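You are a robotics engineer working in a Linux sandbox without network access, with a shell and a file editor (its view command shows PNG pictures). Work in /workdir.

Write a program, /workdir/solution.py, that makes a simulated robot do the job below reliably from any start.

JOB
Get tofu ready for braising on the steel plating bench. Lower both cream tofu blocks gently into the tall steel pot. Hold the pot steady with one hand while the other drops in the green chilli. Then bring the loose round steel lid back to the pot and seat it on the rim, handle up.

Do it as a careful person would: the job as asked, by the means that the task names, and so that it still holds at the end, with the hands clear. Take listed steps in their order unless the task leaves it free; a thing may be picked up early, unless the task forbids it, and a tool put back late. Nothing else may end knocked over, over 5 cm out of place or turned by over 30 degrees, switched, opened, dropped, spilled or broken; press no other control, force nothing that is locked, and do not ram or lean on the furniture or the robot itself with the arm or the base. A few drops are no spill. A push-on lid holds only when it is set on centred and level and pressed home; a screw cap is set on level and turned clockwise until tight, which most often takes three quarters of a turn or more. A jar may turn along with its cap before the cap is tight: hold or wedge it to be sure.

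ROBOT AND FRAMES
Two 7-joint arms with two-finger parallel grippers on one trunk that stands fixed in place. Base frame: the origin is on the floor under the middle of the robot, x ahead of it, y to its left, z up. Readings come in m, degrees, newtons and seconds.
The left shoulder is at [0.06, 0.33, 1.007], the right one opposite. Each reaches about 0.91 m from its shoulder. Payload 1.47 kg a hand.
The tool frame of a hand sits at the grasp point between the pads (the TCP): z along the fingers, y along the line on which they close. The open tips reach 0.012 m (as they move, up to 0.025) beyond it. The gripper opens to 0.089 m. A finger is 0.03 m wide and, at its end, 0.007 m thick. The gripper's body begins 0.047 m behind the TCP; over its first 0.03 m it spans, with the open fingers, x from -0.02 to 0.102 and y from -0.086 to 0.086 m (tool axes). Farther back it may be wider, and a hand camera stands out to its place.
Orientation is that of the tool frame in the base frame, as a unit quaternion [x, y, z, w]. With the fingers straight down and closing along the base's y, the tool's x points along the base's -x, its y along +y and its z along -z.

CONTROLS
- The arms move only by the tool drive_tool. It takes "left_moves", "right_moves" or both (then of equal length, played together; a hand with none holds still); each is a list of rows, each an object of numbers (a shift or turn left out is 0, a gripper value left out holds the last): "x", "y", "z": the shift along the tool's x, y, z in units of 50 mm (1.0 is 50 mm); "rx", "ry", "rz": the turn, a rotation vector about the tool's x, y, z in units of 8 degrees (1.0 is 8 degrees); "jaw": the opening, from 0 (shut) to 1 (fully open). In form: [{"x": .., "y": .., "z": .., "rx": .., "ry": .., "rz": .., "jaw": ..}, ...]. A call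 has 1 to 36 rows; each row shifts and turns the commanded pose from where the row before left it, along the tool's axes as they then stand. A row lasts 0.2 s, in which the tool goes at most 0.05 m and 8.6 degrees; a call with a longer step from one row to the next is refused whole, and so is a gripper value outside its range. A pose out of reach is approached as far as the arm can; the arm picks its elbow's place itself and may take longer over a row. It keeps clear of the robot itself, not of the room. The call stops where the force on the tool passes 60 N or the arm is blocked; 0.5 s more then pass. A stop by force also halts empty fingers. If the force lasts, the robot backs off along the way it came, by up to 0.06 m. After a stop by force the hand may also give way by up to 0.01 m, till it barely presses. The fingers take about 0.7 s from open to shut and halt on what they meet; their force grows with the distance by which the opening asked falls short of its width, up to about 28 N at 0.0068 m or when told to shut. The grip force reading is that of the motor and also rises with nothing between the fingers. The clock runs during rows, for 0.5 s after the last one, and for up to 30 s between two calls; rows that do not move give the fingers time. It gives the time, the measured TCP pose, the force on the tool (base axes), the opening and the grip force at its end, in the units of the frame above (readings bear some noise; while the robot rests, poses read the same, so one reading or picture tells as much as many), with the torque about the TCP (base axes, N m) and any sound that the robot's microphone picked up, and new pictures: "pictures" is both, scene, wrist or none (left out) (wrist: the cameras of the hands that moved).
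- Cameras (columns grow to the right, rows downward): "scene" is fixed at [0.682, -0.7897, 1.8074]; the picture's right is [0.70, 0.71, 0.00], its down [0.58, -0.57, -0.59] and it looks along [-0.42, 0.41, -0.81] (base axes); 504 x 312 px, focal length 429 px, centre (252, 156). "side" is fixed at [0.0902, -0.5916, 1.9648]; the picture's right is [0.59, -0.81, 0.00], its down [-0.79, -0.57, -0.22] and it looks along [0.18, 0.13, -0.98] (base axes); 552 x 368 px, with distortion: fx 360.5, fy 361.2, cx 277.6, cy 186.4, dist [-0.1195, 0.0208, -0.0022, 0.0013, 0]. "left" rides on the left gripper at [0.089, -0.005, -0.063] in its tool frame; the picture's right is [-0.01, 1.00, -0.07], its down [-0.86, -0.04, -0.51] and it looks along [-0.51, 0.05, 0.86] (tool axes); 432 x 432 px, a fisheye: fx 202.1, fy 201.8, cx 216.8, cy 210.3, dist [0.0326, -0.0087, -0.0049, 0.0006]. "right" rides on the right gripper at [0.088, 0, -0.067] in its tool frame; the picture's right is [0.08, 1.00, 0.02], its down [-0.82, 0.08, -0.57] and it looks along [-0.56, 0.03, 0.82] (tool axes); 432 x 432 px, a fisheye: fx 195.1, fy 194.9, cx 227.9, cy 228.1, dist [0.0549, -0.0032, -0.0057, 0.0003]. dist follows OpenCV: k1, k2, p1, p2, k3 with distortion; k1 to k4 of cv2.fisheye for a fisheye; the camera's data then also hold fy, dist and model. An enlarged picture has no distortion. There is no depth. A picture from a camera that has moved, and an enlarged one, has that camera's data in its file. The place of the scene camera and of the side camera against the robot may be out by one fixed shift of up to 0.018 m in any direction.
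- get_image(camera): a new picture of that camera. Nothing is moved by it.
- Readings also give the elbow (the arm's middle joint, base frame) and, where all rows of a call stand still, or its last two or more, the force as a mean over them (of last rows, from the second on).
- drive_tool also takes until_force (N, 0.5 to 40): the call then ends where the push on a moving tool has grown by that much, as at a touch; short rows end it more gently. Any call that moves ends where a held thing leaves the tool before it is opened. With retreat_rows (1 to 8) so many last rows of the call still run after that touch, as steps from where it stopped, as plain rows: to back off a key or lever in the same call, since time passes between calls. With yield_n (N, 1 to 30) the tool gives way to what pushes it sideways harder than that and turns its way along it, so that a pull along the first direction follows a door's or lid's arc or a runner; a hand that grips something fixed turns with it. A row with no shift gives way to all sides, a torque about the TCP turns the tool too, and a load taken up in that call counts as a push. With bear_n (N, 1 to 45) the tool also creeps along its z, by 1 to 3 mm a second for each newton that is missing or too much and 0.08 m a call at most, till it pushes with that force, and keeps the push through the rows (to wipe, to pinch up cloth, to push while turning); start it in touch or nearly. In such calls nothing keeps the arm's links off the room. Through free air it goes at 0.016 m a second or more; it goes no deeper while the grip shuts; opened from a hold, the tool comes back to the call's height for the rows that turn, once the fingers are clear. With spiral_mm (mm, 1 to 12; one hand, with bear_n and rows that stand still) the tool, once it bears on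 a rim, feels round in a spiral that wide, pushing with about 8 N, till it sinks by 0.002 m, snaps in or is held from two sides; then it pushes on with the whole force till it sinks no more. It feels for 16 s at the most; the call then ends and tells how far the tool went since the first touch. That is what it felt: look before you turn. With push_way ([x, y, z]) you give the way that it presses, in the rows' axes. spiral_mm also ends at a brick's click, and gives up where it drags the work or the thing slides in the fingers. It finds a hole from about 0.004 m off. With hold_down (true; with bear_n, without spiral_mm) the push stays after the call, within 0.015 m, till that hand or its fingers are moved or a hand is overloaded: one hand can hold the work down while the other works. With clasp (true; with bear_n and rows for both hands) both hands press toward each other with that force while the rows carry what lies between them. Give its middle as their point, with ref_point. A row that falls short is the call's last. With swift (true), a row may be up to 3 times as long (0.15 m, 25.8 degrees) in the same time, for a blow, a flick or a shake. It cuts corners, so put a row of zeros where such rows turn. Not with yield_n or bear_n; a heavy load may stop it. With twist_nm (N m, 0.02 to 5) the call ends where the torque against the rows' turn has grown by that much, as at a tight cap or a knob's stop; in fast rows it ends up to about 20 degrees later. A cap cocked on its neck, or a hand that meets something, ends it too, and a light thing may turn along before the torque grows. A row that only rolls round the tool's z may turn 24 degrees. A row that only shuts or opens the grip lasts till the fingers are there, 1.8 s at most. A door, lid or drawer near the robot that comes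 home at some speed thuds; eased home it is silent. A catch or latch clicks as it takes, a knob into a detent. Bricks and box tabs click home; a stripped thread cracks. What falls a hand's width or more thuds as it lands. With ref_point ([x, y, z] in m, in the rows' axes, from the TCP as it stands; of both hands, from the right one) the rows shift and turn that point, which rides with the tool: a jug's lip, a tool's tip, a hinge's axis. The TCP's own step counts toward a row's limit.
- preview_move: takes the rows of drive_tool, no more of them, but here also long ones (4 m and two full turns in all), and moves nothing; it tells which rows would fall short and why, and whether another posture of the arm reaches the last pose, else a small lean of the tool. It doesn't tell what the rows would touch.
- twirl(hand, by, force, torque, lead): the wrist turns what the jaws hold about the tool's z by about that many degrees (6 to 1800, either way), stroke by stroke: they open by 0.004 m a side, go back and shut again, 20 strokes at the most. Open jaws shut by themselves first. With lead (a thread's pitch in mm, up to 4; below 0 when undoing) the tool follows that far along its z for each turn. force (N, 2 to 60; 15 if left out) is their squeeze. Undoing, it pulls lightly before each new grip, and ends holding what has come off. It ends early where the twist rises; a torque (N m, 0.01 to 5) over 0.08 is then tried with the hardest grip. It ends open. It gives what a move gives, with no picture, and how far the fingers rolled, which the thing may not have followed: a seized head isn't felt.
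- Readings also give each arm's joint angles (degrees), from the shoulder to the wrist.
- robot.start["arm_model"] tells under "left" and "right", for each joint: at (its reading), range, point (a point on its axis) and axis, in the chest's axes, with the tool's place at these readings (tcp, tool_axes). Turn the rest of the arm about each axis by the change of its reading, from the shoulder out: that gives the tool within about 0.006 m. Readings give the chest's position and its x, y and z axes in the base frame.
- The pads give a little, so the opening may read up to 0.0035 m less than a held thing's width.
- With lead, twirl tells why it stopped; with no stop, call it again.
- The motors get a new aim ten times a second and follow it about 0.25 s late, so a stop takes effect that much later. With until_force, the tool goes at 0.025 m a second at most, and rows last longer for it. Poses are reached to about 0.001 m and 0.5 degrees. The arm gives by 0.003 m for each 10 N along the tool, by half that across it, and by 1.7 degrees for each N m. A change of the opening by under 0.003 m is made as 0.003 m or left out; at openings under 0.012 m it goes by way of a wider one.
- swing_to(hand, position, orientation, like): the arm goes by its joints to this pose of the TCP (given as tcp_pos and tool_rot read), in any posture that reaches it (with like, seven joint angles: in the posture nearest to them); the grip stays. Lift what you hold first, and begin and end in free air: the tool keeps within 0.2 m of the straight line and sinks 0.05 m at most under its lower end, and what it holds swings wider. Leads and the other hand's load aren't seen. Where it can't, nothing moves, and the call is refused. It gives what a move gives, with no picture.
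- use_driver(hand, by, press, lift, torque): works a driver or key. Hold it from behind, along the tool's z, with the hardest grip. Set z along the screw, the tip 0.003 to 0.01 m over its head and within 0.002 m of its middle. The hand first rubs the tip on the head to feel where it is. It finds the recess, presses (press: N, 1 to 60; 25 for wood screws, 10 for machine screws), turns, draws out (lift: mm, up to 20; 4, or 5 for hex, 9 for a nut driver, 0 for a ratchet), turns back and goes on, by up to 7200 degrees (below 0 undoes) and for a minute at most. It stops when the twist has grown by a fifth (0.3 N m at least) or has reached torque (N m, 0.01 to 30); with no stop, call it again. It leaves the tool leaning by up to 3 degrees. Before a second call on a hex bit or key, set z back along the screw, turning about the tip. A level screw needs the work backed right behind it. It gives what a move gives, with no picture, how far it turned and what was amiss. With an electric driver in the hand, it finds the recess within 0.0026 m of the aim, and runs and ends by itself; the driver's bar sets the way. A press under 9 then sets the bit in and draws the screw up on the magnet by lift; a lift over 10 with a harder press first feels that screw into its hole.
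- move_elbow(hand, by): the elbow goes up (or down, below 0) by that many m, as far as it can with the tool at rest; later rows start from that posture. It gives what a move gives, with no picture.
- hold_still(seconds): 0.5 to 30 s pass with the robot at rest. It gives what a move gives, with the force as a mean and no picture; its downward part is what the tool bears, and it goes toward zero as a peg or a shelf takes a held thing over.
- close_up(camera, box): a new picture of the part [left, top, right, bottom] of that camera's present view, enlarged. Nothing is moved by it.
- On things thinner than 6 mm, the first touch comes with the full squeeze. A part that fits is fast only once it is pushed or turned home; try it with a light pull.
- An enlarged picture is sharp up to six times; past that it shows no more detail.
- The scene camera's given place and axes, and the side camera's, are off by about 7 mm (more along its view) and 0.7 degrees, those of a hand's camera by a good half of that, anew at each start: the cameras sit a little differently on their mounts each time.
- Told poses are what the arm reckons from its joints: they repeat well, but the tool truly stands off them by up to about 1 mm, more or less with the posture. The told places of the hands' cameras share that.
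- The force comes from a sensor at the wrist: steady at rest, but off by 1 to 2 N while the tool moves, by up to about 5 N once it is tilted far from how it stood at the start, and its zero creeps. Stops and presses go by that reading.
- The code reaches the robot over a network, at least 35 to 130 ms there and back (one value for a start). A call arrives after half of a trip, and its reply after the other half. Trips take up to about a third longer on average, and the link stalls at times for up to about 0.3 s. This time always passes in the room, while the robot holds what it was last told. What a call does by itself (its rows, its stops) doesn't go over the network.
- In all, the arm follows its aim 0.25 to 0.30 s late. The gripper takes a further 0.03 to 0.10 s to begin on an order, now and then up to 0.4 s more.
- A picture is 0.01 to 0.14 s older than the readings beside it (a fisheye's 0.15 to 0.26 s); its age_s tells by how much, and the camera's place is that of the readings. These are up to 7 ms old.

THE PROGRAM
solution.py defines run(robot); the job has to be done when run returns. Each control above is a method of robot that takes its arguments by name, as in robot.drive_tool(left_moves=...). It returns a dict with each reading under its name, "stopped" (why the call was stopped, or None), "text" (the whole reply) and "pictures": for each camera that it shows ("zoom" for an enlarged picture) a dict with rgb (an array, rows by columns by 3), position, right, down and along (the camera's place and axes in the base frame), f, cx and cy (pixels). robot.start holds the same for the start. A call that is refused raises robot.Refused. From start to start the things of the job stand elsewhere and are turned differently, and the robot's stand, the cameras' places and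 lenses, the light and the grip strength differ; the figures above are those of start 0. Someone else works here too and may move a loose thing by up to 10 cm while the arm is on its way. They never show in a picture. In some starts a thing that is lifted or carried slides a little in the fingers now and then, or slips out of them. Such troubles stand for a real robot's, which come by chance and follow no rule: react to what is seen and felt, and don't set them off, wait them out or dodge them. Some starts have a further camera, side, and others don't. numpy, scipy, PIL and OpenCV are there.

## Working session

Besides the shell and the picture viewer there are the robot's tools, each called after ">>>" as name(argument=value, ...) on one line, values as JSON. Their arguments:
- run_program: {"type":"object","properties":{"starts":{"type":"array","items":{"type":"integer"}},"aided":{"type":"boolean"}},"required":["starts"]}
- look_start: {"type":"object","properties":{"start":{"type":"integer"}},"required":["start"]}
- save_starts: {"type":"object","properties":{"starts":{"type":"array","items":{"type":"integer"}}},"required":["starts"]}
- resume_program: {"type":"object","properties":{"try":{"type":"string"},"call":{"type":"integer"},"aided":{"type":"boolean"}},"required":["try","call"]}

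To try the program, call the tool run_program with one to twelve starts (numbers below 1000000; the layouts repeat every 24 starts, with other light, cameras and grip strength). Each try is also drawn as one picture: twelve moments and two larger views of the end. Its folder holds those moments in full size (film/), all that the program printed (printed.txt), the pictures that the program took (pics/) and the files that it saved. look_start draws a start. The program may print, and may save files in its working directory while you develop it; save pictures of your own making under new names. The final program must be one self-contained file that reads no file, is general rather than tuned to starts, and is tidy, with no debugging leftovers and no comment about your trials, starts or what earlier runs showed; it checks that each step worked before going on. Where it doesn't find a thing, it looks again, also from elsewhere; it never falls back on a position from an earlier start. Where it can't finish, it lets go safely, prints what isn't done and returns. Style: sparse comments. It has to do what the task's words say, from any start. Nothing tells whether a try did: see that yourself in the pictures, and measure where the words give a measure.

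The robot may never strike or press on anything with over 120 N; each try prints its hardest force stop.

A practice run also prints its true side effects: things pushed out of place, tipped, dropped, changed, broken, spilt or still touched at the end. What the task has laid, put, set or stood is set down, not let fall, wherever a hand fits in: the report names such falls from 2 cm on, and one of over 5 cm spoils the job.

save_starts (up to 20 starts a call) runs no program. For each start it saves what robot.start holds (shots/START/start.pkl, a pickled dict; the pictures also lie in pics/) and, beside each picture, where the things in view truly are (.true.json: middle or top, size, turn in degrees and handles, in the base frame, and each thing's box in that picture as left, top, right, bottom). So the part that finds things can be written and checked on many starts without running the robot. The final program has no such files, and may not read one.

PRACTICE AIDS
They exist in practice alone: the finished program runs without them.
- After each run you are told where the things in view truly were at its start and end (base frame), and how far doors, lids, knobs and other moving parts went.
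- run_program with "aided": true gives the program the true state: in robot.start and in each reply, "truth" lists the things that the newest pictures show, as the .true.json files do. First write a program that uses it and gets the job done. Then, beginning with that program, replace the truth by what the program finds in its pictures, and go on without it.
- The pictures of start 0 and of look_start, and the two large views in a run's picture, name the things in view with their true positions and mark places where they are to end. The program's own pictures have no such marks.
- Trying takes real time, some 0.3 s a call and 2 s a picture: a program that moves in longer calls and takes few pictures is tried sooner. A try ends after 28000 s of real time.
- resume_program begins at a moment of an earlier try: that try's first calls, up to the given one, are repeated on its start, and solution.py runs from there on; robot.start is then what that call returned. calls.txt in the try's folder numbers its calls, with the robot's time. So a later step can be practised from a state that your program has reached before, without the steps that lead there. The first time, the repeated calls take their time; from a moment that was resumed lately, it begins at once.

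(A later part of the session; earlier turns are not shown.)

```bash
cd /workdir && cat src/50_arm.py src/60_room.py
```

```text
# ---------------------------------------------------------------- moving an arm

class Arm:
    """One arm: where it may go among the things of the room, and going there."""

    def __init__(self, room, name):
        self.room, self.name = room, name
        self.chain = Chain(room.robot.start, name)
        self.held, self.load, self.origin, self.other = {}, None, None, None

    def read(self, key):
        return np.array(self.room.latest[f"{self.name}_{key}"], float)

    @property
    def pose(self):
        return frame(self.read("tcp_pos"), Rotation.from_quat(self.read("tool_rot")).as_matrix())

    @property
    def gap(self):
        return float(np.clip(self.read("finger_gap"), 0, 0.089))

    def take(self, *things):
        self.held = {thing: inv(self.pose) @ thing.pose for thing in things}
        self.load = carried(inv(self.pose), np.vstack([thing.body() for thing in things]))

    def leave(self):
        """Notes that what the hand held now lies below it."""
        for thing, relative in self.held.items():
            now = self.pose @ relative
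            thing.foot, thing.yaw = at_height(now[:3, 3], self.room.height), azimuth(now[:3, 0])
        self.held, self.load = {}, None

    def grips_something(self):
        return self.gap > 0.002 and self.read("finger_force") > 0.7

    def check_grip(self):
        if not self.grips_something():
            self.leave()
            raise Dropped(f"the {self.name} hand is empty")

    def shape(self, pose=None, gap=None):
        if pose is None:
            return ArmShape(self.pose, self.gap, self.chain.balls(np.radians(self.read("joint angles"))[None])[0])
        return ArmShape(pose, gap, self.chain.balls(self.chain.solve(pose[None])[0])[0])

    def obstacles(self, *skip):
        return [thing for thing in self.room.things() if thing not in skip] + [self.other.shape()]

    def hand_room(self, poses, gap, obstacles, load=None):
        """The least distance of the hand and its load from the obstacles and the bench, at each pose."""
        local = hand_points(round(gap, 3))
        points = carried(poses, local if load is None else np.vstack([local, load]))
        room = np.min([norm(points[..., :2] - self.chain.shoulder[:2]) - 0.09, norm(points[..., :2]) - 0.06], axis=0)
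        for thing in obstacles:
            near = thing.distance(carried(poses, -0.08 * UP[None]))[:, 0] < (0.2 if load is None else 0.35)
            room[near] = np.minimum(room[near], thing.distance(points[near]))
        slim = np.r_[local[:, 2] > -0.02, np.ones(points.shape[1] - len(local), bool)]
        return (np.minimum(room, points[..., 2] - self.room.height + 0.02 * slim) - 0.002 * ~slim).min(1)

    def arm_room(self, q, obstacles):
        centres = self.chain.balls(q)[:, :-4]
        room = [thing.distance(centres) for thing in obstacles] + [centres[..., 2] - self.room.height]
        return (np.min(room, axis=0) - Chain.BALLS[:-4]).min(1)

    def penalty(self, poses, gap, obstacles, lift=0.05, load=None):
        """How awkward each pose is, together with the pose that much above it."""
        def posture(some, by):
            q, miss = self.chain.solve(raised(poses[some], by))
            return (self.chain.strain(q, miss) + tight(self.arm_room(q, obstacles), 0.008, 0.04)) / 2

        return in_turn(lambda some: tight(self.hand_room(poses[some], gap, obstacles, load), 0.002, 0.02),
                       lambda some: posture(some, 0), lambda some: posture(some, lift))(np.arange(len(poses)))

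    def route(self, goal, gap, obstacles, step):
        """Poses, one for each row, that lead up, across and down to goal."""
        start, centre = self.pose, at_height(self.chain.shoulder, 0)
        a, b = start[:3, 3] - centre, goal[:3, 3] - centre
        change = Rotation.from_matrix(goal[:3, :3] @ start[:3, :3].T).as_quat()
        short = wrap(2 * np.arctan2(change[2], change[3]), 2 * np.pi)
        ends = self.hand_room(np.stack([start, goal]), gap, obstacles, self.load) - 0.003
        tops = max(a[2], b[2]) + np.arange(0, 0.33, 0.04)
        shapes = [(0, 1, 0.02), (0.2, 1, 0.02), (0, 0.8, 0.02), (0.3, 0.7, 0.015), (0, 1, 0.008), (0.4, 0.6, 0.008)]
        for (first, last, margin), top, spin in itertools.product(shapes, tops, [short, short - np.copysign(2 * np.pi, short)]):
            lean = rotvec(start[:3, :3].T @ turn(-spin * UP) @ goal[:3, :3])
            share, z, need = [], [], []
            for s0, s1, z0, z1, room in [(0, first, a[2], top, ends[0]), (first, last, top, top, margin),
                                         (last, 1, top, b[2], ends[1])]:
                n = int(np.ceil(max(np.hypot((s1 - s0) * 1.1 * norm((b - a)[:2]), z1 - z0) / step,
                                    (s1 - s0) * np.degrees(np.hypot(spin, norm(lean))) / 7.5)))
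                share, z = np.r_[share, np.linspace(s0, s1, n + 1)[1:]], np.r_[z, np.linspace(z0, z1, n + 1)[1:]]
                need += [min(room, margin)] * n
            radius = norm(a[:2]) + share * (norm(b[:2]) - norm(a[:2]))
            way = heading(azimuth(a) + share * wrap(azimuth(b) - azimuth(a)))
            path = frame(centre + radius[:, None] * way + np.outer(z, UP),
                         turn(np.outer(share * spin, UP)) @ start[:3, :3] @ turn(np.outer(share, lean)))
            if (self.hand_room(path, gap, obstacles, self.load) < need).any():
                continue
            q = self.chain.track(np.radians(self.read("joint angles")), path)
            if q is not None and self.arm_room(q, obstacles).min() > 0:
                return path
        return None

    def follow(self, path, gap=None, **options):
        """Drives through the poses; True if a touch ended it."""
        rows, last = [], self.pose
        for pose in path:
            step = inv(last) @ pose
            twist = rotvec(step[:3, :3])
            n = int(max(norm(step[:3, 3]) / 0.049, np.degrees(norm(twist)) / 8.4)) + 1
            for i in range(n):
                values = np.r_[step[:3, 3] @ turn(twist * i / n) / 0.05, np.degrees(twist) / 8] / n
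                rows.append(dict(zip(("x", "y", "z", "rx", "ry", "rz"), values.tolist())))
            last = pose
        if gap is not None:
            rows[0]["jaw"] = min(gap / 0.089, 1)
        for first in range(0, len(rows), 36):
            stopped = self.room.call("drive_tool", **{f"{self.name}_moves": rows[first:first + 36]}, **options)["stopped"]
            if stopped and "left the tool" in stopped:
                self.leave()
                raise Dropped(f"the {self.name} hand lost what it held")
            if stopped and "as was asked" not in stopped:
                raise Trouble(stopped)
            if stopped:
                return True
        return False

    def miss(self, goal):
        step = inv(self.pose) @ goal
        return norm(step[:3, 3]) + 0.1 * norm(rotvec(step[:3, :3]))

    def move(self, goal, step=0.03, **options):
        """Goes straight to goal; True if a touch ended it."""
        start = self.pose
        twist = rotvec(start[:3, :3].T @ goal[:3, :3])
        shift = goal[:3, 3] - start[:3, 3]
        share = np.linspace(0, 1, int(max(norm(shift), 0.2 * norm(twist)) / step) + 2)[1:, None]
        touched = self.follow(frame(start[:3, 3] + share * shift, start[:3, :3] @ turn(share * twist)), **options)
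        if not touched and self.miss(goal) > 0.015:
            raise Trouble(f"the {self.name} arm fell short")
        return touched

    def feel(self, goal, force):
        """Creeps toward goal; True if something pushes back before it gets there."""
        rest = self.read("ft_force")
        for _ in range(5):
            if not self.move(goal, 0.004, until_force=force):
                return False
            if norm(self.read("ft_force") - rest) > 0.6 * force:
                break
        return True

    def jaw(self, *gaps):
        self.room.call("drive_tool", **{f"{self.name}_moves": [{"jaw": min(gap / 0.089, 1)} for gap in gaps]})

    def swing(self, goal):
        """Goes by the joints into the posture with the elbow up; only for free air."""
        like = np.degrees(self.chain.solve(goal[None])[0][0])
        try:
            self.room.call("swing_to", hand=self.name, position=goal[:3, 3].tolist(), like=like.tolist(),
                           orientation=Rotation.from_matrix(goal[:3, :3]).as_quat().tolist())
        except self.room.robot.Refused:
            return False
        return self.miss(goal) < 0.01

    def travel(self, goal, gap=None, skip=(), step=None):
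        step = step or (0.045 if self.load is None else 0.025)
        if self.miss(goal) < 0.002:
            self.follow([goal], gap)
            return
        for attempt in range(2):
            path = self.route(goal, max(self.gap, gap or 0), self.obstacles(*skip), step)
            if path is not None:
                self.follow(path, gap)
                if self.miss(goal) < 0.008:
                    return
            if attempt == 0:
                self.unwind(goal)
        raise Trouble(f"the {self.name} arm found no way")

    def high_poses(self, near):
        """Poses in free air above near, the most alike first."""
        inward, upright = choices(np.arange(0, 0.3, 0.04), [0, 0.5, 1])
        way = unit(at_height(near[:3, 3] - self.chain.shoulder, 0))
        poses = frame(at_height(near[:3, 3], self.room.height + 0.36) - np.outer(inward, way),
                      turn(np.outer(upright, np.cross(near[:3, 2], -UP))) @ near[:3, :3])
        found = ranked(5 * inward + upright / 2, lambda some: self.penalty(poses[some], self.gap, self.obstacles(), 0))
        return [poses[k] for _, k in found]

    def unwind(self, toward):
        """Rises into free air and takes an easy posture there, above toward."""
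        here = self.pose
        top = self.room.height + 0.36
        if here[2, 3] < top - 0.03:
            lifts = raised(here, np.arange(0.02, top - here[2, 3], 0.02)[:, None])
            self.follow([*lifts[self.chain.solve(lifts)[1] < 0.001], *self.high_poses(here)[:1]] or lifts)
        if self.pose[2, 3] > top - 0.08:
            any(self.swing(pose) for pose in self.high_poses(toward)[:3])

    @property
    def rest(self):
        return frame(self.chain.shoulder + [0.27, 0, 0.24], pointing_down(10 * self.chain.outward))

    def park(self):
        if self.miss(self.rest) > 0.01 and not (self.pose[2, 3] > self.room.height + 0.33 and self.swing(self.rest)):
            self.travel(self.rest)

    def withdraw(self, opening):
        self.jaw(opening)
        self.move(self.pose @ frame(-0.06 * UP), 0.015)
        self.park()


# ---------------------------------------------------------------- keeping track of the room

class Room:
    """What the robot knows of the bench and the things on it. The near hand's camera does the looking."""

    def __init__(self, robot):
        self.robot, self.latest = robot, robot.start
        self.near, self.far = Arm(self, "right"), Arm(self, "left")
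        self.near.other, self.far.other = self.far, self.near
        self.mount = np.zeros(6)
        self.height = self.bench = self.pot = self.lid = self.chilli = self.tongs = None
        self.blocks = []

    def call(self, control, **arguments):
        self.latest = {**self.latest, **getattr(self.robot, control)(**arguments)}
        return self.latest

    def things(self):
        return [thing for thing in (self.bench, self.pot, self.lid, self.chilli, self.tongs, *self.blocks)
                if thing and thing not in self.near.held]

    def cover(self, thing):
        """What may hide a thing from the camera."""
        return None if thing is self.pot or thing.foot[2] > self.height + 0.1 else self.pot

    def snap(self, target, half):
        """The whole picture, and an enlarged one of what lies within half of target."""
        arm = self.near
        self.call("hold_still", seconds=0.5)
        wide = View(self.call("get_image", camera=arm.name)["pictures"][arm.name], arm.pose, arm.gap, arm.load)
        size = len(wide.rgb)
        reach = int(min(wide.f[0] * np.arctan2(half, norm(target - wide.position)), 0.34 * size))
        u, v = np.clip(wide.project(target), reach, size - reach).astype(int).tolist()
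        zoom = self.call("close_up", camera=arm.name, box=[u - reach, v - reach, u + reach, v + reach])["pictures"]["zoom"]
        return [wide.correct(self.mount), View(zoom, arm.pose, arm.gap, arm.load).correct(self.mount)]

    def lookouts(self, target, above, yaw, tilt):
        """Poses from which the camera looks down on target, the best first. A load stays over the bare bench."""
        arm = self.near
        outward = azimuth(target - arm.chain.shoulder)
        yaws, tilts, back, aside = choices(outward + np.arange(-150, 151, 15), [0, 15, 30, 45], np.arange(0, 0.33, 0.03),
                                           [0.03, 0.06, 0.09] if arm.held else [0])
        R = pointing_down(yaws, tilts)
        eyes = at_height(target, self.height + above) - np.outer(back, heading(outward)) - aside[:, None] * heading(yaws)
        poses = frame(eyes - R @ [0.088, 0, -0.065], R)
        sight = np.einsum("ni,nij->nj", unit(target - eyes), R)
        cost = 12 * back + np.abs(wrap(yaws - yaw)) / 120 + np.abs(tilts - tilt) / 40
        cost[(sight[:, 0] < -0.55) | (sight[:, 0] > 0.15) | (np.abs(sight[:, 1]) > 0.5)] = np.inf
        if arm.held:
            cost += tight(norm((poses[:, :3, 3] - target)[:, :2]), 0.11, 0.15) + tight(self.bench.room(poses[:, :3, 3]), 0, 0.08)
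        obstacles = arm.obstacles()
        found = ranked(cost, in_turn(
            lambda some: tight(arm.hand_room(poses[some], arm.gap, obstacles, arm.load), 0.025, 0.04),
            lambda some: arm.penalty(poses[some], arm.gap, obstacles, 0, arm.load)))
        return (poses[k] for _, k in found)

    def look(self, target, above=0.32, half=0.16, yaw=None):
        arm = self.near
        yaw = azimuth(arm.pose[:3, 1]) + 90 if yaw is None else yaw
        for pose in self.lookouts(target, above, yaw, 15):
            if arm.load is None and abs(arm.read("joint angles")[2]) > 50:
                arm.unwind(pose)
            arm.travel(pose)
            return self.snap(target, half)
        raise Trouble("there is no place to look from")

    def survey(self):
        """Finds the pot in the first pictures, then looks along the bench on both sides of it."""
        hands = {arm.name: arm.pose for arm in (self.near, self.far)}
        guesses = pot_guesses([View(picture, hands.get(name)) for name, picture in self.robot.start["pictures"].items()])
        safe = min(pose[2, 3] for pose in hands.values()) - 0.42
        for _ in range(4):
            guess = guesses[0]
            self.near, self.far = sorted((self.near, self.far), key=lambda arm: norm(arm.chain.shoulder - guess.foot))
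            self.height = max(guess.foot[2], min(safe, guess.foot[2] + 0.04))
            self.far.park()
            views = self.sweep(guess.foot)
            found = [pair for z in np.arange(-0.075, 0.08, 0.015)
                     for pair in find(Pot(), views[::2], guess.foot + z * UP, 0.2, count=1, rise=0.006)]
            pot, score = max(found, key=lambda pair: pair[1])
            if score < 0.25:
                guesses.append(guesses.pop(0))
                continue
            self.pot, self.height, guesses[0] = pot, pot.foot[2], pot
            if self.take_stock(views):
                break
        if self.bench is None:
            raise Lost("the pot is nowhere to be seen")

    def sweep(self, centre):
        views = []
        for along, yaw, tilt in [(-0.3, 20, 30), (-0.15, 100, 0), (0, -110, 30), (0.15, -30, 0), (0.3, 70, 15)]:
            target = at_height(centre - self.near.chain.outward * along * heading(azimuth(centre) + 90), self.height)
            poses = self.lookouts(target, 0.46, azimuth(target - self.near.chain.shoulder) + yaw, tilt)
            if any(self.near.swing(pose) for pose in itertools.islice(poses, 4)):
                views += self.snap(target, 0.36)
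        self.mount = calibrate(views)
        return [view.correct(self.mount) for view in views]

    def take_stock(self, views):
        """Finds every thing, checks each from close by and measures the bench. False if something moved meanwhile."""
        tongs, score = find(Tongs(), views, self.pot.foot, 0.62, self.pot, 2)[0]
        self.tongs = tongs if score > Tongs.SURE else None
        close = {}
        self.blocks = self.seek(Block(), 2, views, close)
        self.chilli, = self.seek(Chilli(), 1, views, close)
        self.lid, = self.seek(Lid(), 1, views, close)
        close[self.pot] = self.locate(self.pot)
        steady = all(self.agrees(thing, views) for thing in close) and all(self.agrees(self.pot, [view]) for view in views[::2])
        views += [view for pair in close.values() for view in pair]
        self.mount = calibrate(views)
        views = [view.correct(self.mount) for view in views]
        small = [thing for thing in (self.chilli, self.tongs, *self.blocks) if thing]
        self.bench = Bench(views, self.pot, self.lid, small)
        self.touch_bench()
        for thing in (self.pot, self.lid, *small):
            thing.foot = at_height(thing.foot, self.height)
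            its_views, cover = close.get(thing, views)[1:], self.cover(thing)
            sized = fit(thing, its_views, cover, grow=0.02)[0]
            vars(thing).update(vars(sized if abs(sized.scale - 1) > 0.025 else fit(thing, its_views, cover)[0]))
        return steady

    def agrees(self, thing, views, share=0.4):
        """Whether the pictures show a thing where it is believed to be."""
        seen, score = fit(thing, views, self.cover(thing), shift=0.002)
        return score > share * thing.SURE and norm(seen.foot - thing.foot) < 0.008

    def seek(self, kind, count, views, close):
        """So many things of a kind; close gets the pictures that bore each out."""
        found = []
        for guess, _ in find(kind, views, self.pot.foot, 0.6, self.pot, 6)[:count + 6]:
            pair = self.look(guess.foot, yaw=azimuth(guess.foot - self.near.chain.shoulder) + 50 * (-1)**len(close))
            fresh = [thing for thing, score in find(kind, pair[1:], guess.foot, 0.13, self.pot)
                     if score > kind.SURE and all(norm(thing.foot - other.foot) > 0.035 for other in found)]
            if fresh:
                found.append(min(fresh, key=lambda thing: norm(thing.foot - guess.foot)))
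                close[found[-1]] = pair
            if len(found) == count:
                return found
        raise Lost(f"a {kind.NAME} is nowhere to be seen")

    def spots(self, centre, half, room, skip=()):
        """Places on the bench with that much free room around them."""
        spots = level_grid(at_height(centre, self.height), half, 0.025).reshape(-1, 3)
        spots = spots[self.free(spots, skip) >= room]
        return spots[np.argsort(norm(spots - centre))]

    def free(self, points, skip=()):
        loose = [thing.distance(points) for thing in self.things() if thing is not self.bench and thing not in skip]
        return np.min([self.bench.room(points), *loose], axis=0)

    def touch_bench(self):
        arm = self.near
        centre = (self.pot.foot + self.blocks[0].foot + self.blocks[1].foot) / 3
        spots = self.spots(centre, 0.35, 0.04)
        k, yaw = choices(np.arange(len(spots)), np.arange(0, 360, 30))
        poses = frame(spots[k] + tip_reach(0.02) * UP, pointing_down(yaw))
        cost = 4 * norm(spots[k] - centre) + tight(self.free(spots[k]), 0.04, 0.07)
        for _, best in ranked(cost, lambda some: arm.penalty(poses[some], 0.02, arm.obstacles())):
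            arm.travel(raised(poses[best], 0.05), 0.02)
            arm.move(raised(poses[best], 0.015))
            touched = arm.feel(raised(poses[best], -0.015), 4)
            height = arm.pose[2, 3] - tip_reach(0.02)
            arm.move(raised(poses[best], 0.05))
            if touched and abs(height - self.height) < 0.01:
                self.height = height
            return

    def locate(self, thing, yaw=None):
        """Looks at a thing afresh and notes where it is now. Gives the pictures that showed it."""
        outward = azimuth(thing.foot - self.near.chain.shoulder)
        half = 0.13
        for way in (yaw, outward + 60, outward - 60, outward, outward + 110):
            before = thing.foot
            above = 0.39 if self.near.held else 0.32 if self.cover(thing) and half < 0.2 else 0.44
            views = self.look(thing.middle, above, half + 0.04, way)
            if not self.spot(thing, views[1:], half):
                half = min(half + 0.12, 0.4)
            elif norm(thing.foot - before) < 0.04 and half < 0.2:
                self.glance(views[0], thing)
                return views
            else:
                half = 0.13
        raise Lost(f"the {thing.NAME} is nowhere to be seen")

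    def spot(self, thing, views, half):
        """Moves a thing to where the pictures show it; False if they don't."""
        twins = [block for block in self.blocks if block is not thing] if isinstance(thing, Block) else []
        for found, score in find(thing, views, thing.foot, half, self.cover(thing), 2):
            on_bench = self.bench is None or self.bench.room(found.foot) > 0 or norm(found.foot - thing.foot) < 0.13
            if score > thing.SURE and on_bench and all(norm(found.foot - twin.foot) > 0.03 for twin in twins):
                vars(thing).update(vars(found))
                return True
        return False

    def glance(self, view, *known):
        """Notices other things that are plainly no longer where they were; True if there are any."""
        moved = False
        for thing in self.things():
            if thing in known or thing is self.bench or norm((thing.foot - view.position)[:2]) > 0.33:
                continue
            before, shown = thing.foot, view.sees(thing.place(thing.outline()[:, :3]), self.cover(thing))
            if shown.mean() > 0.7 and not self.agrees(thing, [view], 0.7) and self.spot(thing, [view], 0.13):
                moved |= norm(thing.foot - before) > 0.01
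        return moved
```

```bash
cd /workdir && cat src/30_things.py src/40_find.py
```

```text
# ---------------------------------------------------------------- the things

BUSY, CREAM, GREEN, RED, LIGHT = range(2, 7)


def line(a, b, step=0.004):
    """Points along a line, each with the line's direction."""
    a, b = np.array(a, float), np.array(b, float)
    n = max(2, round(norm(b - a) / step))
    return np.c_[a + np.outer((np.arange(n) + 0.5) / n, b - a), np.tile(unit(b - a), (n, 1))]


def circle(radius, z, n=72):
    angles = np.arange(n) * 360 / n
    return np.c_[radius * heading(angles) + z * UP, heading(angles + 90)]


def rectangle(x, y, z):
    corners = [(x, y, z), (-x, y, z), (-x, -y, z), (x, -y, z)]
    return np.vstack([line(corners[i - 1], corners[i]) for i in range(4)])


def rod_distance(points, a, b):
    a, b = np.asarray(a), np.asarray(b)
    t = np.clip((points - a) @ (b - a) / ((b - a) @ (b - a)), 0, 1)
    return norm(points - a - t[..., None] * (b - a))


@dataclass(eq=False)
class Thing:
    """Something that stands on foot. Its outline and patches (layer, weight, points) say how it looks."""
    foot: np.ndarray = None
    yaw: float = 0.0
    scale: float = 1.0
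    PERIOD, TURN_STEP = 180, 10

    @property
    def axes(self):
        return turn(np.radians(self.yaw) * UP)

    @property
    def pose(self):
        return frame(self.foot, self.axes)

    @property
    def middle(self):
        return self.place(self.outline()[:, :3].mean(0))

    def place(self, local):
        return self.foot + self.scale * np.asarray(local) @ self.axes.T

    def local(self, points):
        return (points - self.foot) @ self.axes / self.scale

    def distance(self, points):
        return self.shape(self.local(points)) * self.scale

    def body(self):
        """Points that stand for the thing while it is carried."""
        top = self.outline()[::3, :3]
        return self.place(np.vstack([top, top * [1, 1, 0]]))

    def kinds(self):
        return [self]

    def parts(self):
        """Pieces of the outline that each have to show."""
        return [self.outline()]


class Pot(Thing):
    NAME, SURE = "pot", 0.38
    RADIUS, BORE, HEIGHT, FLOOR = 0.078, 0.0745, 0.18, 0.006
    EAR = np.array([0.118, 0.040, 0.145])

    @property
    def rim(self):
        return self.place(self.HEIGHT * UP)

    def outline(self):
        x, y, z = self.EAR
        parts = [circle(0.073, self.HEIGHT), circle(0.080, self.HEIGHT)]
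        for s, d in itertools.product((1, -1), (0.0045, -0.0045)):
            parts += [line((s * x + d, -y, z), (s * x + d, y, z), 0.006)]
            parts += [line((s * 0.085, k * y + d, z), (s * x, k * y + d, z), 0.006) for k in (1, -1)]
        return np.vstack(parts)

    def patches(self):
        return []

    def shape(self, q):
        r = np.hypot(q[..., 0], q[..., 1])
        return np.minimum(box_distance(np.stack([r, q[..., 2]], -1), [-1, 0], [self.RADIUS + 0.002, self.HEIGHT]),
                          box_distance(np.abs(q), -1, self.EAR + 0.005))

    def hides(self, eye, points):
        """Whether the pot stands between the eye and points outside it."""
        a, d = points[..., :2] - self.foot[:2], eye[:2] - points[..., :2]
        top = (self.rim[2] - points[..., 2]) / np.maximum(eye[2] - points[..., 2], 1e-6)
        t = np.clip(-(a * d).sum(-1) / ((d * d).sum(-1) + 1e-12), 0, np.clip(top, 0, 1))
        ear = (self.foot[2] + self.EAR[2] - points[..., 2:]) / np.maximum(eye[2] - points[..., 2:], 1e-6)
        at_ear = np.abs((a + ear * d) @ self.axes[:2, :2]) < self.EAR[:2] + 0.012
        return (norm(a + t[..., None] * d) < self.RADIUS + 0.008) | at_ear.all(-1)


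class OpenPot(Pot):
    """The pot as its wall and wire handles, for hands that work in it or on it."""

    def shape(self, q):
        q, r = np.abs(q), np.hypot(q[..., 0], q[..., 1])
        wire = np.minimum(rod_distance(q, self.EAR * [1, 0, 1], self.EAR), rod_distance(q, self.EAR * [0.6, 1, 1], self.EAR))
        return np.minimum(box_distance(np.stack([r, q[..., 2]], -1), [self.BORE, 0], [self.RADIUS, self.HEIGHT]), wire - 0.005)


class Lid(Thing):
    NAME, SURE = "lid", 0.5
    RADIUS, BAR, BAR_HEIGHT = 0.082, 0.040, 0.035

    def parts(self):
        bar = [line((-self.BAR, y, self.BAR_HEIGHT), (self.BAR, y, self.BAR_HEIGHT), 0.0025) for y in (0.004, -0.004)]
        return [circle(self.RADIUS, 0.003), np.vstack(bar)]

    def outline(self):
        return np.vstack(self.parts())

    def patches(self):
        return [(BUSY, -0.4, circle(0.066, 0.003, 24))]

    def shape(self, q):
        r = np.hypot(q[..., 0], q[..., 1])
        return np.minimum(box_distance(np.stack([r, q[..., 2]], -1), [-1, -1], [self.RADIUS, 0.005]),
                          box_distance(np.abs(q), -1, [self.BAR + 0.005, 0.005, self.BAR_HEIGHT + 0.005]))


@dataclass(eq=False)
class Block(Thing):
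    NAME, SURE = "tofu block", 0.8
    FLAT, ON_EDGE, ON_END = (0.068, 0.048, 0.030), (0.068, 0.030, 0.048), (0.048, 0.030, 0.068)
    size: tuple = FLAT

    def kinds(self):
        return [replace(self, size=size) for size in (self.FLAT, self.ON_EDGE, self.ON_END)]

    def outline(self):
        x, y, z = self.size
        return rectangle(x / 2, y / 2, z)

    def patches(self):
        x, y, z = self.size
        inside = np.vstack([rectangle(x / 2 - d, y / 2 - d, z) for d in (0.007, 0.012)])
        return [(CREAM, 0.4, inside), (CREAM, -0.3, rectangle(x / 2 + 0.02, y / 2 + 0.02, z / 2)), (BUSY, -0.6, inside)]

    def shape(self, q):
        x, y, z = self.size
        return box_distance(q, [-x / 2, -y / 2, 0], [x / 2, y / 2, z])


class Chilli(Thing):
    """Its stalk points along x."""
    NAME, SURE, PERIOD = "chilli", 1.05, 360
    LENGTH, RADIUS = 0.123, 0.009
    PROFILE = np.array([(-0.056, 0.002), (-0.030, 0.0055), (0.0, 0.0075), (0.025, 0.0085), (0.044, 0.007)])

    def outline(self):
        return np.vstack([line((a[0], s * a[1], self.RADIUS), (b[0], s * b[1], self.RADIUS))
                          for a, b in zip(self.PROFILE, self.PROFILE[1:]) for s in (1, -1)])

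    def patches(self):
        z = self.RADIUS
        inside = np.vstack([line((-0.058, 0, z), (0.058, 0, z)), self.outline() * [1, 0.5, 1, 1, 1, 1]])
        around = self.outline()
        around[:, 1] += 0.006 * np.sign(around[:, 1])
        ends = [line((s * 0.066, 0, z), (s * 0.078, 0, z), 0.002) for s in (1, -1)]
        return [(GREEN, 1.0, inside), (GREEN, -1.0, np.vstack([around] + ends))]

    def shape(self, q):
        return rod_distance(q, (-0.054, 0, self.RADIUS), (0.054, 0, self.RADIUS)) - self.RADIUS


class Tongs(Thing):
    """Its foot is under the hinge, and the arms open along x."""
    NAME, SURE, PERIOD, TURN_STEP = "tongs", 0.92, 360, 3
    LENGTH, MIDDLE = 0.272, 0.015

    @classmethod
    def arm(cls, x, side, out=0.0):
        return xyz(x, side * (0.0047 + 0.110 * x + out), cls.MIDDLE)

    def outline(self):
        return np.vstack([line(self.arm(0.03, s, d), self.arm(0.26, s, d), 0.008)
                          for s in (1, -1) for d in (0.004, -0.004)])

    def patches(self):
        def along(spans, out=0.0):
            return np.vstack([line(self.arm(a, s, out), self.arm(b, s, out)) for s in (1, -1) for a, b in spans])
        return [(RED, 1.0, along([(0.028, 0.17), (0.22, 0.264)])), (RED, -0.8, along([(0.03, 0.26)], 0.018)),
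                (RED, -0.3, along([(0.175, 0.214), (0.272, 0.29)]))]

    def shape(self, q):
        across = np.abs(q[..., 1]) - 0.0047 - 0.110 * np.clip(q[..., 0], 0, self.LENGTH)
        return box_distance(np.stack([q[..., 0], across, q[..., 2]], -1),
                            [-0.025, -0.003, 0], [self.LENGTH, 0.003, 2 * self.MIDDLE])


# ---------------------------------------------------------------- finding things

def level_grid(centre, half, step):
    g = np.arange(-round(half / step), round(half / step) + 1) * step
    return centre + np.stack(np.meshgrid(g, g, [0.0], indexing="ij"), -1)[:, :, 0]


def seen_from_above(views, grid, pot):
    layers, seen = 0, 0
    for view in views:
        more, weight = view.from_above(grid, pot)
        layers, seen = layers + more * weight[..., None], seen + weight
    return (layers / (seen[..., None] + 0.1)).astype(np.float32), seen


def search(kind, views, centre, half, pot=None, count=4, step=0.003):
    """The likeliest places of a thing that stands at centre's height, within half of it."""
    outline, patches = kind.outline(), kind.patches()
    marks = np.vstack([outline] + [points for _, _, points in patches])[:, :3]
    reach = int(norm(marks[:, :2]).max() / step) + 2
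    grid = level_grid(centre, half + reach * step, step)
    heights, level = np.unique(marks[:, 2].round(3), return_inverse=True)
    fields = [cv2.GaussianBlur(seen_from_above(views, grid + z * UP, pot)[0], (0, 0), 0.6) for z in heights]
    best, best_yaw = np.full(grid.shape[:2], -9.0), np.zeros(grid.shape[:2])
    for yaw in np.arange(0, kind.PERIOD, kind.TURN_STEP):
        way = 2 * (np.arctan2(outline[:, 4], outline[:, 3]) + np.radians(yaw))
        weights = [np.c_[np.cos(way), np.sin(way), np.zeros((len(way), 4))] / len(way)]
        weights += [np.tile(np.eye(6)[layer] * w / len(points), (len(points), 1)) for layer, w, points in patches]
        cells = np.round(marks @ turn(np.radians(yaw) * UP).T / step).astype(int) + reach
        kernels = np.zeros((len(heights), 2 * reach + 1, 2 * reach + 1, 6), np.float32)
        np.add.at(kernels, (level, cells[:, 0], cells[:, 1]), np.vstack(weights))
        score = sum(cv2.filter2D(field[..., k], -1, kernel[..., k]) for field, kernel in zip(fields, kernels)
                    for k in range(6) if kernel[..., k].any())
        best_yaw[score > best] = yaw
        best = np.maximum(best, score)
    peak = best == ndimage.maximum_filter(best, round(0.05 / step))
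    i, j = np.nonzero(peak & (np.abs(grid - centre).max(-1) <= half))
    order = np.argsort(-best[i, j])[:count]
    return [replace(kind, foot=grid[i[k], j[k]], yaw=best_yaw[i[k], j[k]]) for k in order]


def likeness(kind, poses, views, pot=None, power=1.0):
    """How well the pictures bear out each pose (x, y, z, yaw, scale) of a thing."""
    R = turn(np.radians(poses[:, 3:4]) * UP).transpose(0, 2, 1)

    def placed(marks):
        return poses[:, None, :3] + poses[:, 4, None, None] * (marks[:, :3] @ R)

    def mean(results):
        return (sum(w * value.mean(1) for w, (value, _) in zip(trust, results))
                / (sum(w * (0.8 * seen.mean(1) + 0.2 * seen.any()) for w, (_, seen) in zip(trust, results)) + 0.05))

    def patch(view, layer, points):
        pixels = view.project(points)
        seen = view.sees(points, pot, pixels)
        if layer == BUSY:
            total = view.sample(view.tensor, pixels)[..., ::2].sum(-1) / view.grain
            return seen * total / (total + 8), seen
        return seen * view.sample(view.tints, pixels)[..., layer - CREAM], seen

    trust = [min(view.f[0] / norm(view.position - poses[0, :3]) / 400, 2)**2 for view in views]
    parts = []
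    for part in kind.parts():
        points, tangents = placed(part), part[:, 3:] @ R
        parts.append(mean([view.edges(points, tangents, power, pot) for view in views]))
    score = (np.mean(parts, axis=0) + np.min(parts, axis=0)) / 2
    for layer, weight, marks in kind.patches():
        points = placed(marks)
        score = score + weight * mean([patch(view, layer, points) for view in views])
    return score


def fit(thing, views, pot=None, shift=0.003, rise=0.0, grow=0.0):
    """The thing moved to where it suits the pictures best, and how well it does."""
    rng = np.random.default_rng(0)
    pose, spread = np.r_[thing.foot, thing.yaw, thing.scale], np.array([shift, shift, rise, thing.TURN_STEP / 2, grow])
    for power in np.linspace(1.0, 0.7, 8):
        poses = pose + spread * rng.standard_normal((60, 5))
        poses[0] = pose
        best = poses[np.argsort(-likeness(thing, poses, views, pot, power))[:10]]
        spread = 0.3 * spread + 0.7 * np.sqrt(((best - pose)**2).mean(0))
        pose = best.mean(0)
    return replace(thing, foot=pose[:3], yaw=pose[3], scale=pose[4]), likeness(thing, pose[None], views, pot)[0]


def find(thing, views, centre, half, pot=None, count=3, rise=0.0):
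    """Fitted candidates with their scores, the best first, one for each place."""
    step = 0.002 if half < 0.2 else 0.004 if isinstance(thing, Tongs) else 0.003
    found = [fit(guess, views, pot, rise=rise) for kind in thing.kinds()
             for guess in search(kind, views, centre, half, pot, count, step)]
    kept = []
    for candidate, score in sorted(found, key=lambda pair: -pair[1]):
        if all(norm(candidate.foot - other.foot) > 0.028 for other, _ in kept):
            kept.append((candidate, score))
    return kept


def pot_guesses(views):
    """Where the pot may stand, from pictures whose cameras are only roughly known."""
    guesses = []
    for view in views:
        for z in np.arange(0.74, 0.91, 0.04):
            for thing in search(Pot(), [view], np.array([0.35, 0, z]), 0.8, count=1, step=0.005):
                guesses.append(fit(thing, [view], rise=0.015, shift=0.005))
    feet = np.array([pot.foot for pot, _ in guesses])
    scores = np.array([score for _, score in guesses])
    support = np.exp(-(norm(feet[:, None] - feet) / 0.08)**2) @ scores**4
    chosen = []
    for k in np.argsort(-support * scores):
        if all(norm(feet[k, :2] - pot.foot[:2]) > 0.15 for pot in chosen):
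            chosen.append(guesses[k][0])
    return chosen


class Bench:
    """The top's height, its front edge, and where other things stand on it."""
    HALF, STEP, CLUTTER_HEIGHT = 0.72, 0.004, 0.13

    def __init__(self, views, pot, lid, things):
        self.height = pot.foot[2]
        self.grid = level_grid(pot.foot, self.HALF, self.STEP)
        layers, seen = seen_from_above(views, self.grid, pot)
        self.inward, self.edge = self._front_edge(layers, pot)
        behind = self.grid @ self.inward > self.edge
        busy = layers[..., BUSY]
        plain = (busy < np.percentile(busy[behind & (seen > 0.3)], 15) + 0.17) & (layers[..., LIGHT] * (seen + 0.1) > 0.55 * seen)
        known = np.min([thing.distance(self.grid) for thing in things + [pot]], axis=0) < 0.025
        known |= ndimage.binary_dilation(seen < 0.5, iterations=2) & (norm(self.grid - pot.foot) < 0.2)
        labels, _ = ndimage.label(ndimage.binary_opening(behind & (plain | known), iterations=3))
        middle = len(labels) // 2
        free = (labels == labels[middle, middle]) | (behind & (lid.distance(self.grid) < 0.02))
        holes, n = ndimage.label(~free)
        free |= (np.bincount(holes.ravel(), minlength=n + 1) * self.STEP**2 < 0.0012)[holes]
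        clutter = ndimage.binary_opening(~free & behind, iterations=4)
        self._room = self.STEP * ndimage.distance_transform_edt(free)
        self._clutter = self.STEP * (ndimage.distance_transform_edt(~clutter) - ndimage.distance_transform_edt(clutter))

    def _front_edge(self, layers, pot):
        best = (-np.inf,)
        facing = azimuth(pot.foot)
        for yaw in np.arange(facing - 80, facing + 80, 0.5):
            way = np.radians(2 * (yaw + 90))
            agree = layers[..., 0] * np.cos(way) + layers[..., 1] * np.sin(way)
            votes, bins = np.histogram((pot.foot - self.grid) @ heading(yaw), 60, (0.03, 0.39), weights=agree)
            best = max(best, (votes.max(), yaw, bins[votes.argmax()] + 0.003))
        return heading(best[1]), pot.foot @ heading(best[1]) - best[2]

    def _read(self, table, points):
        cells = np.clip(np.round((points - self.grid[0, 0]) / self.STEP).astype(int), 0, len(table) - 1)
        return table[cells[..., 0], cells[..., 1]]

    def room(self, points):
        """How far the free top reaches around each point."""
        return self._read(self._room, points)

    def distance(self, points):
        aside, above = self._read(self._clutter, points), points[..., 2] - self.height - self.CLUTTER_HEIGHT
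        return np.hypot(np.maximum(aside, 0), np.maximum(above, 0)) + np.minimum(np.maximum(aside, above), 0)
```

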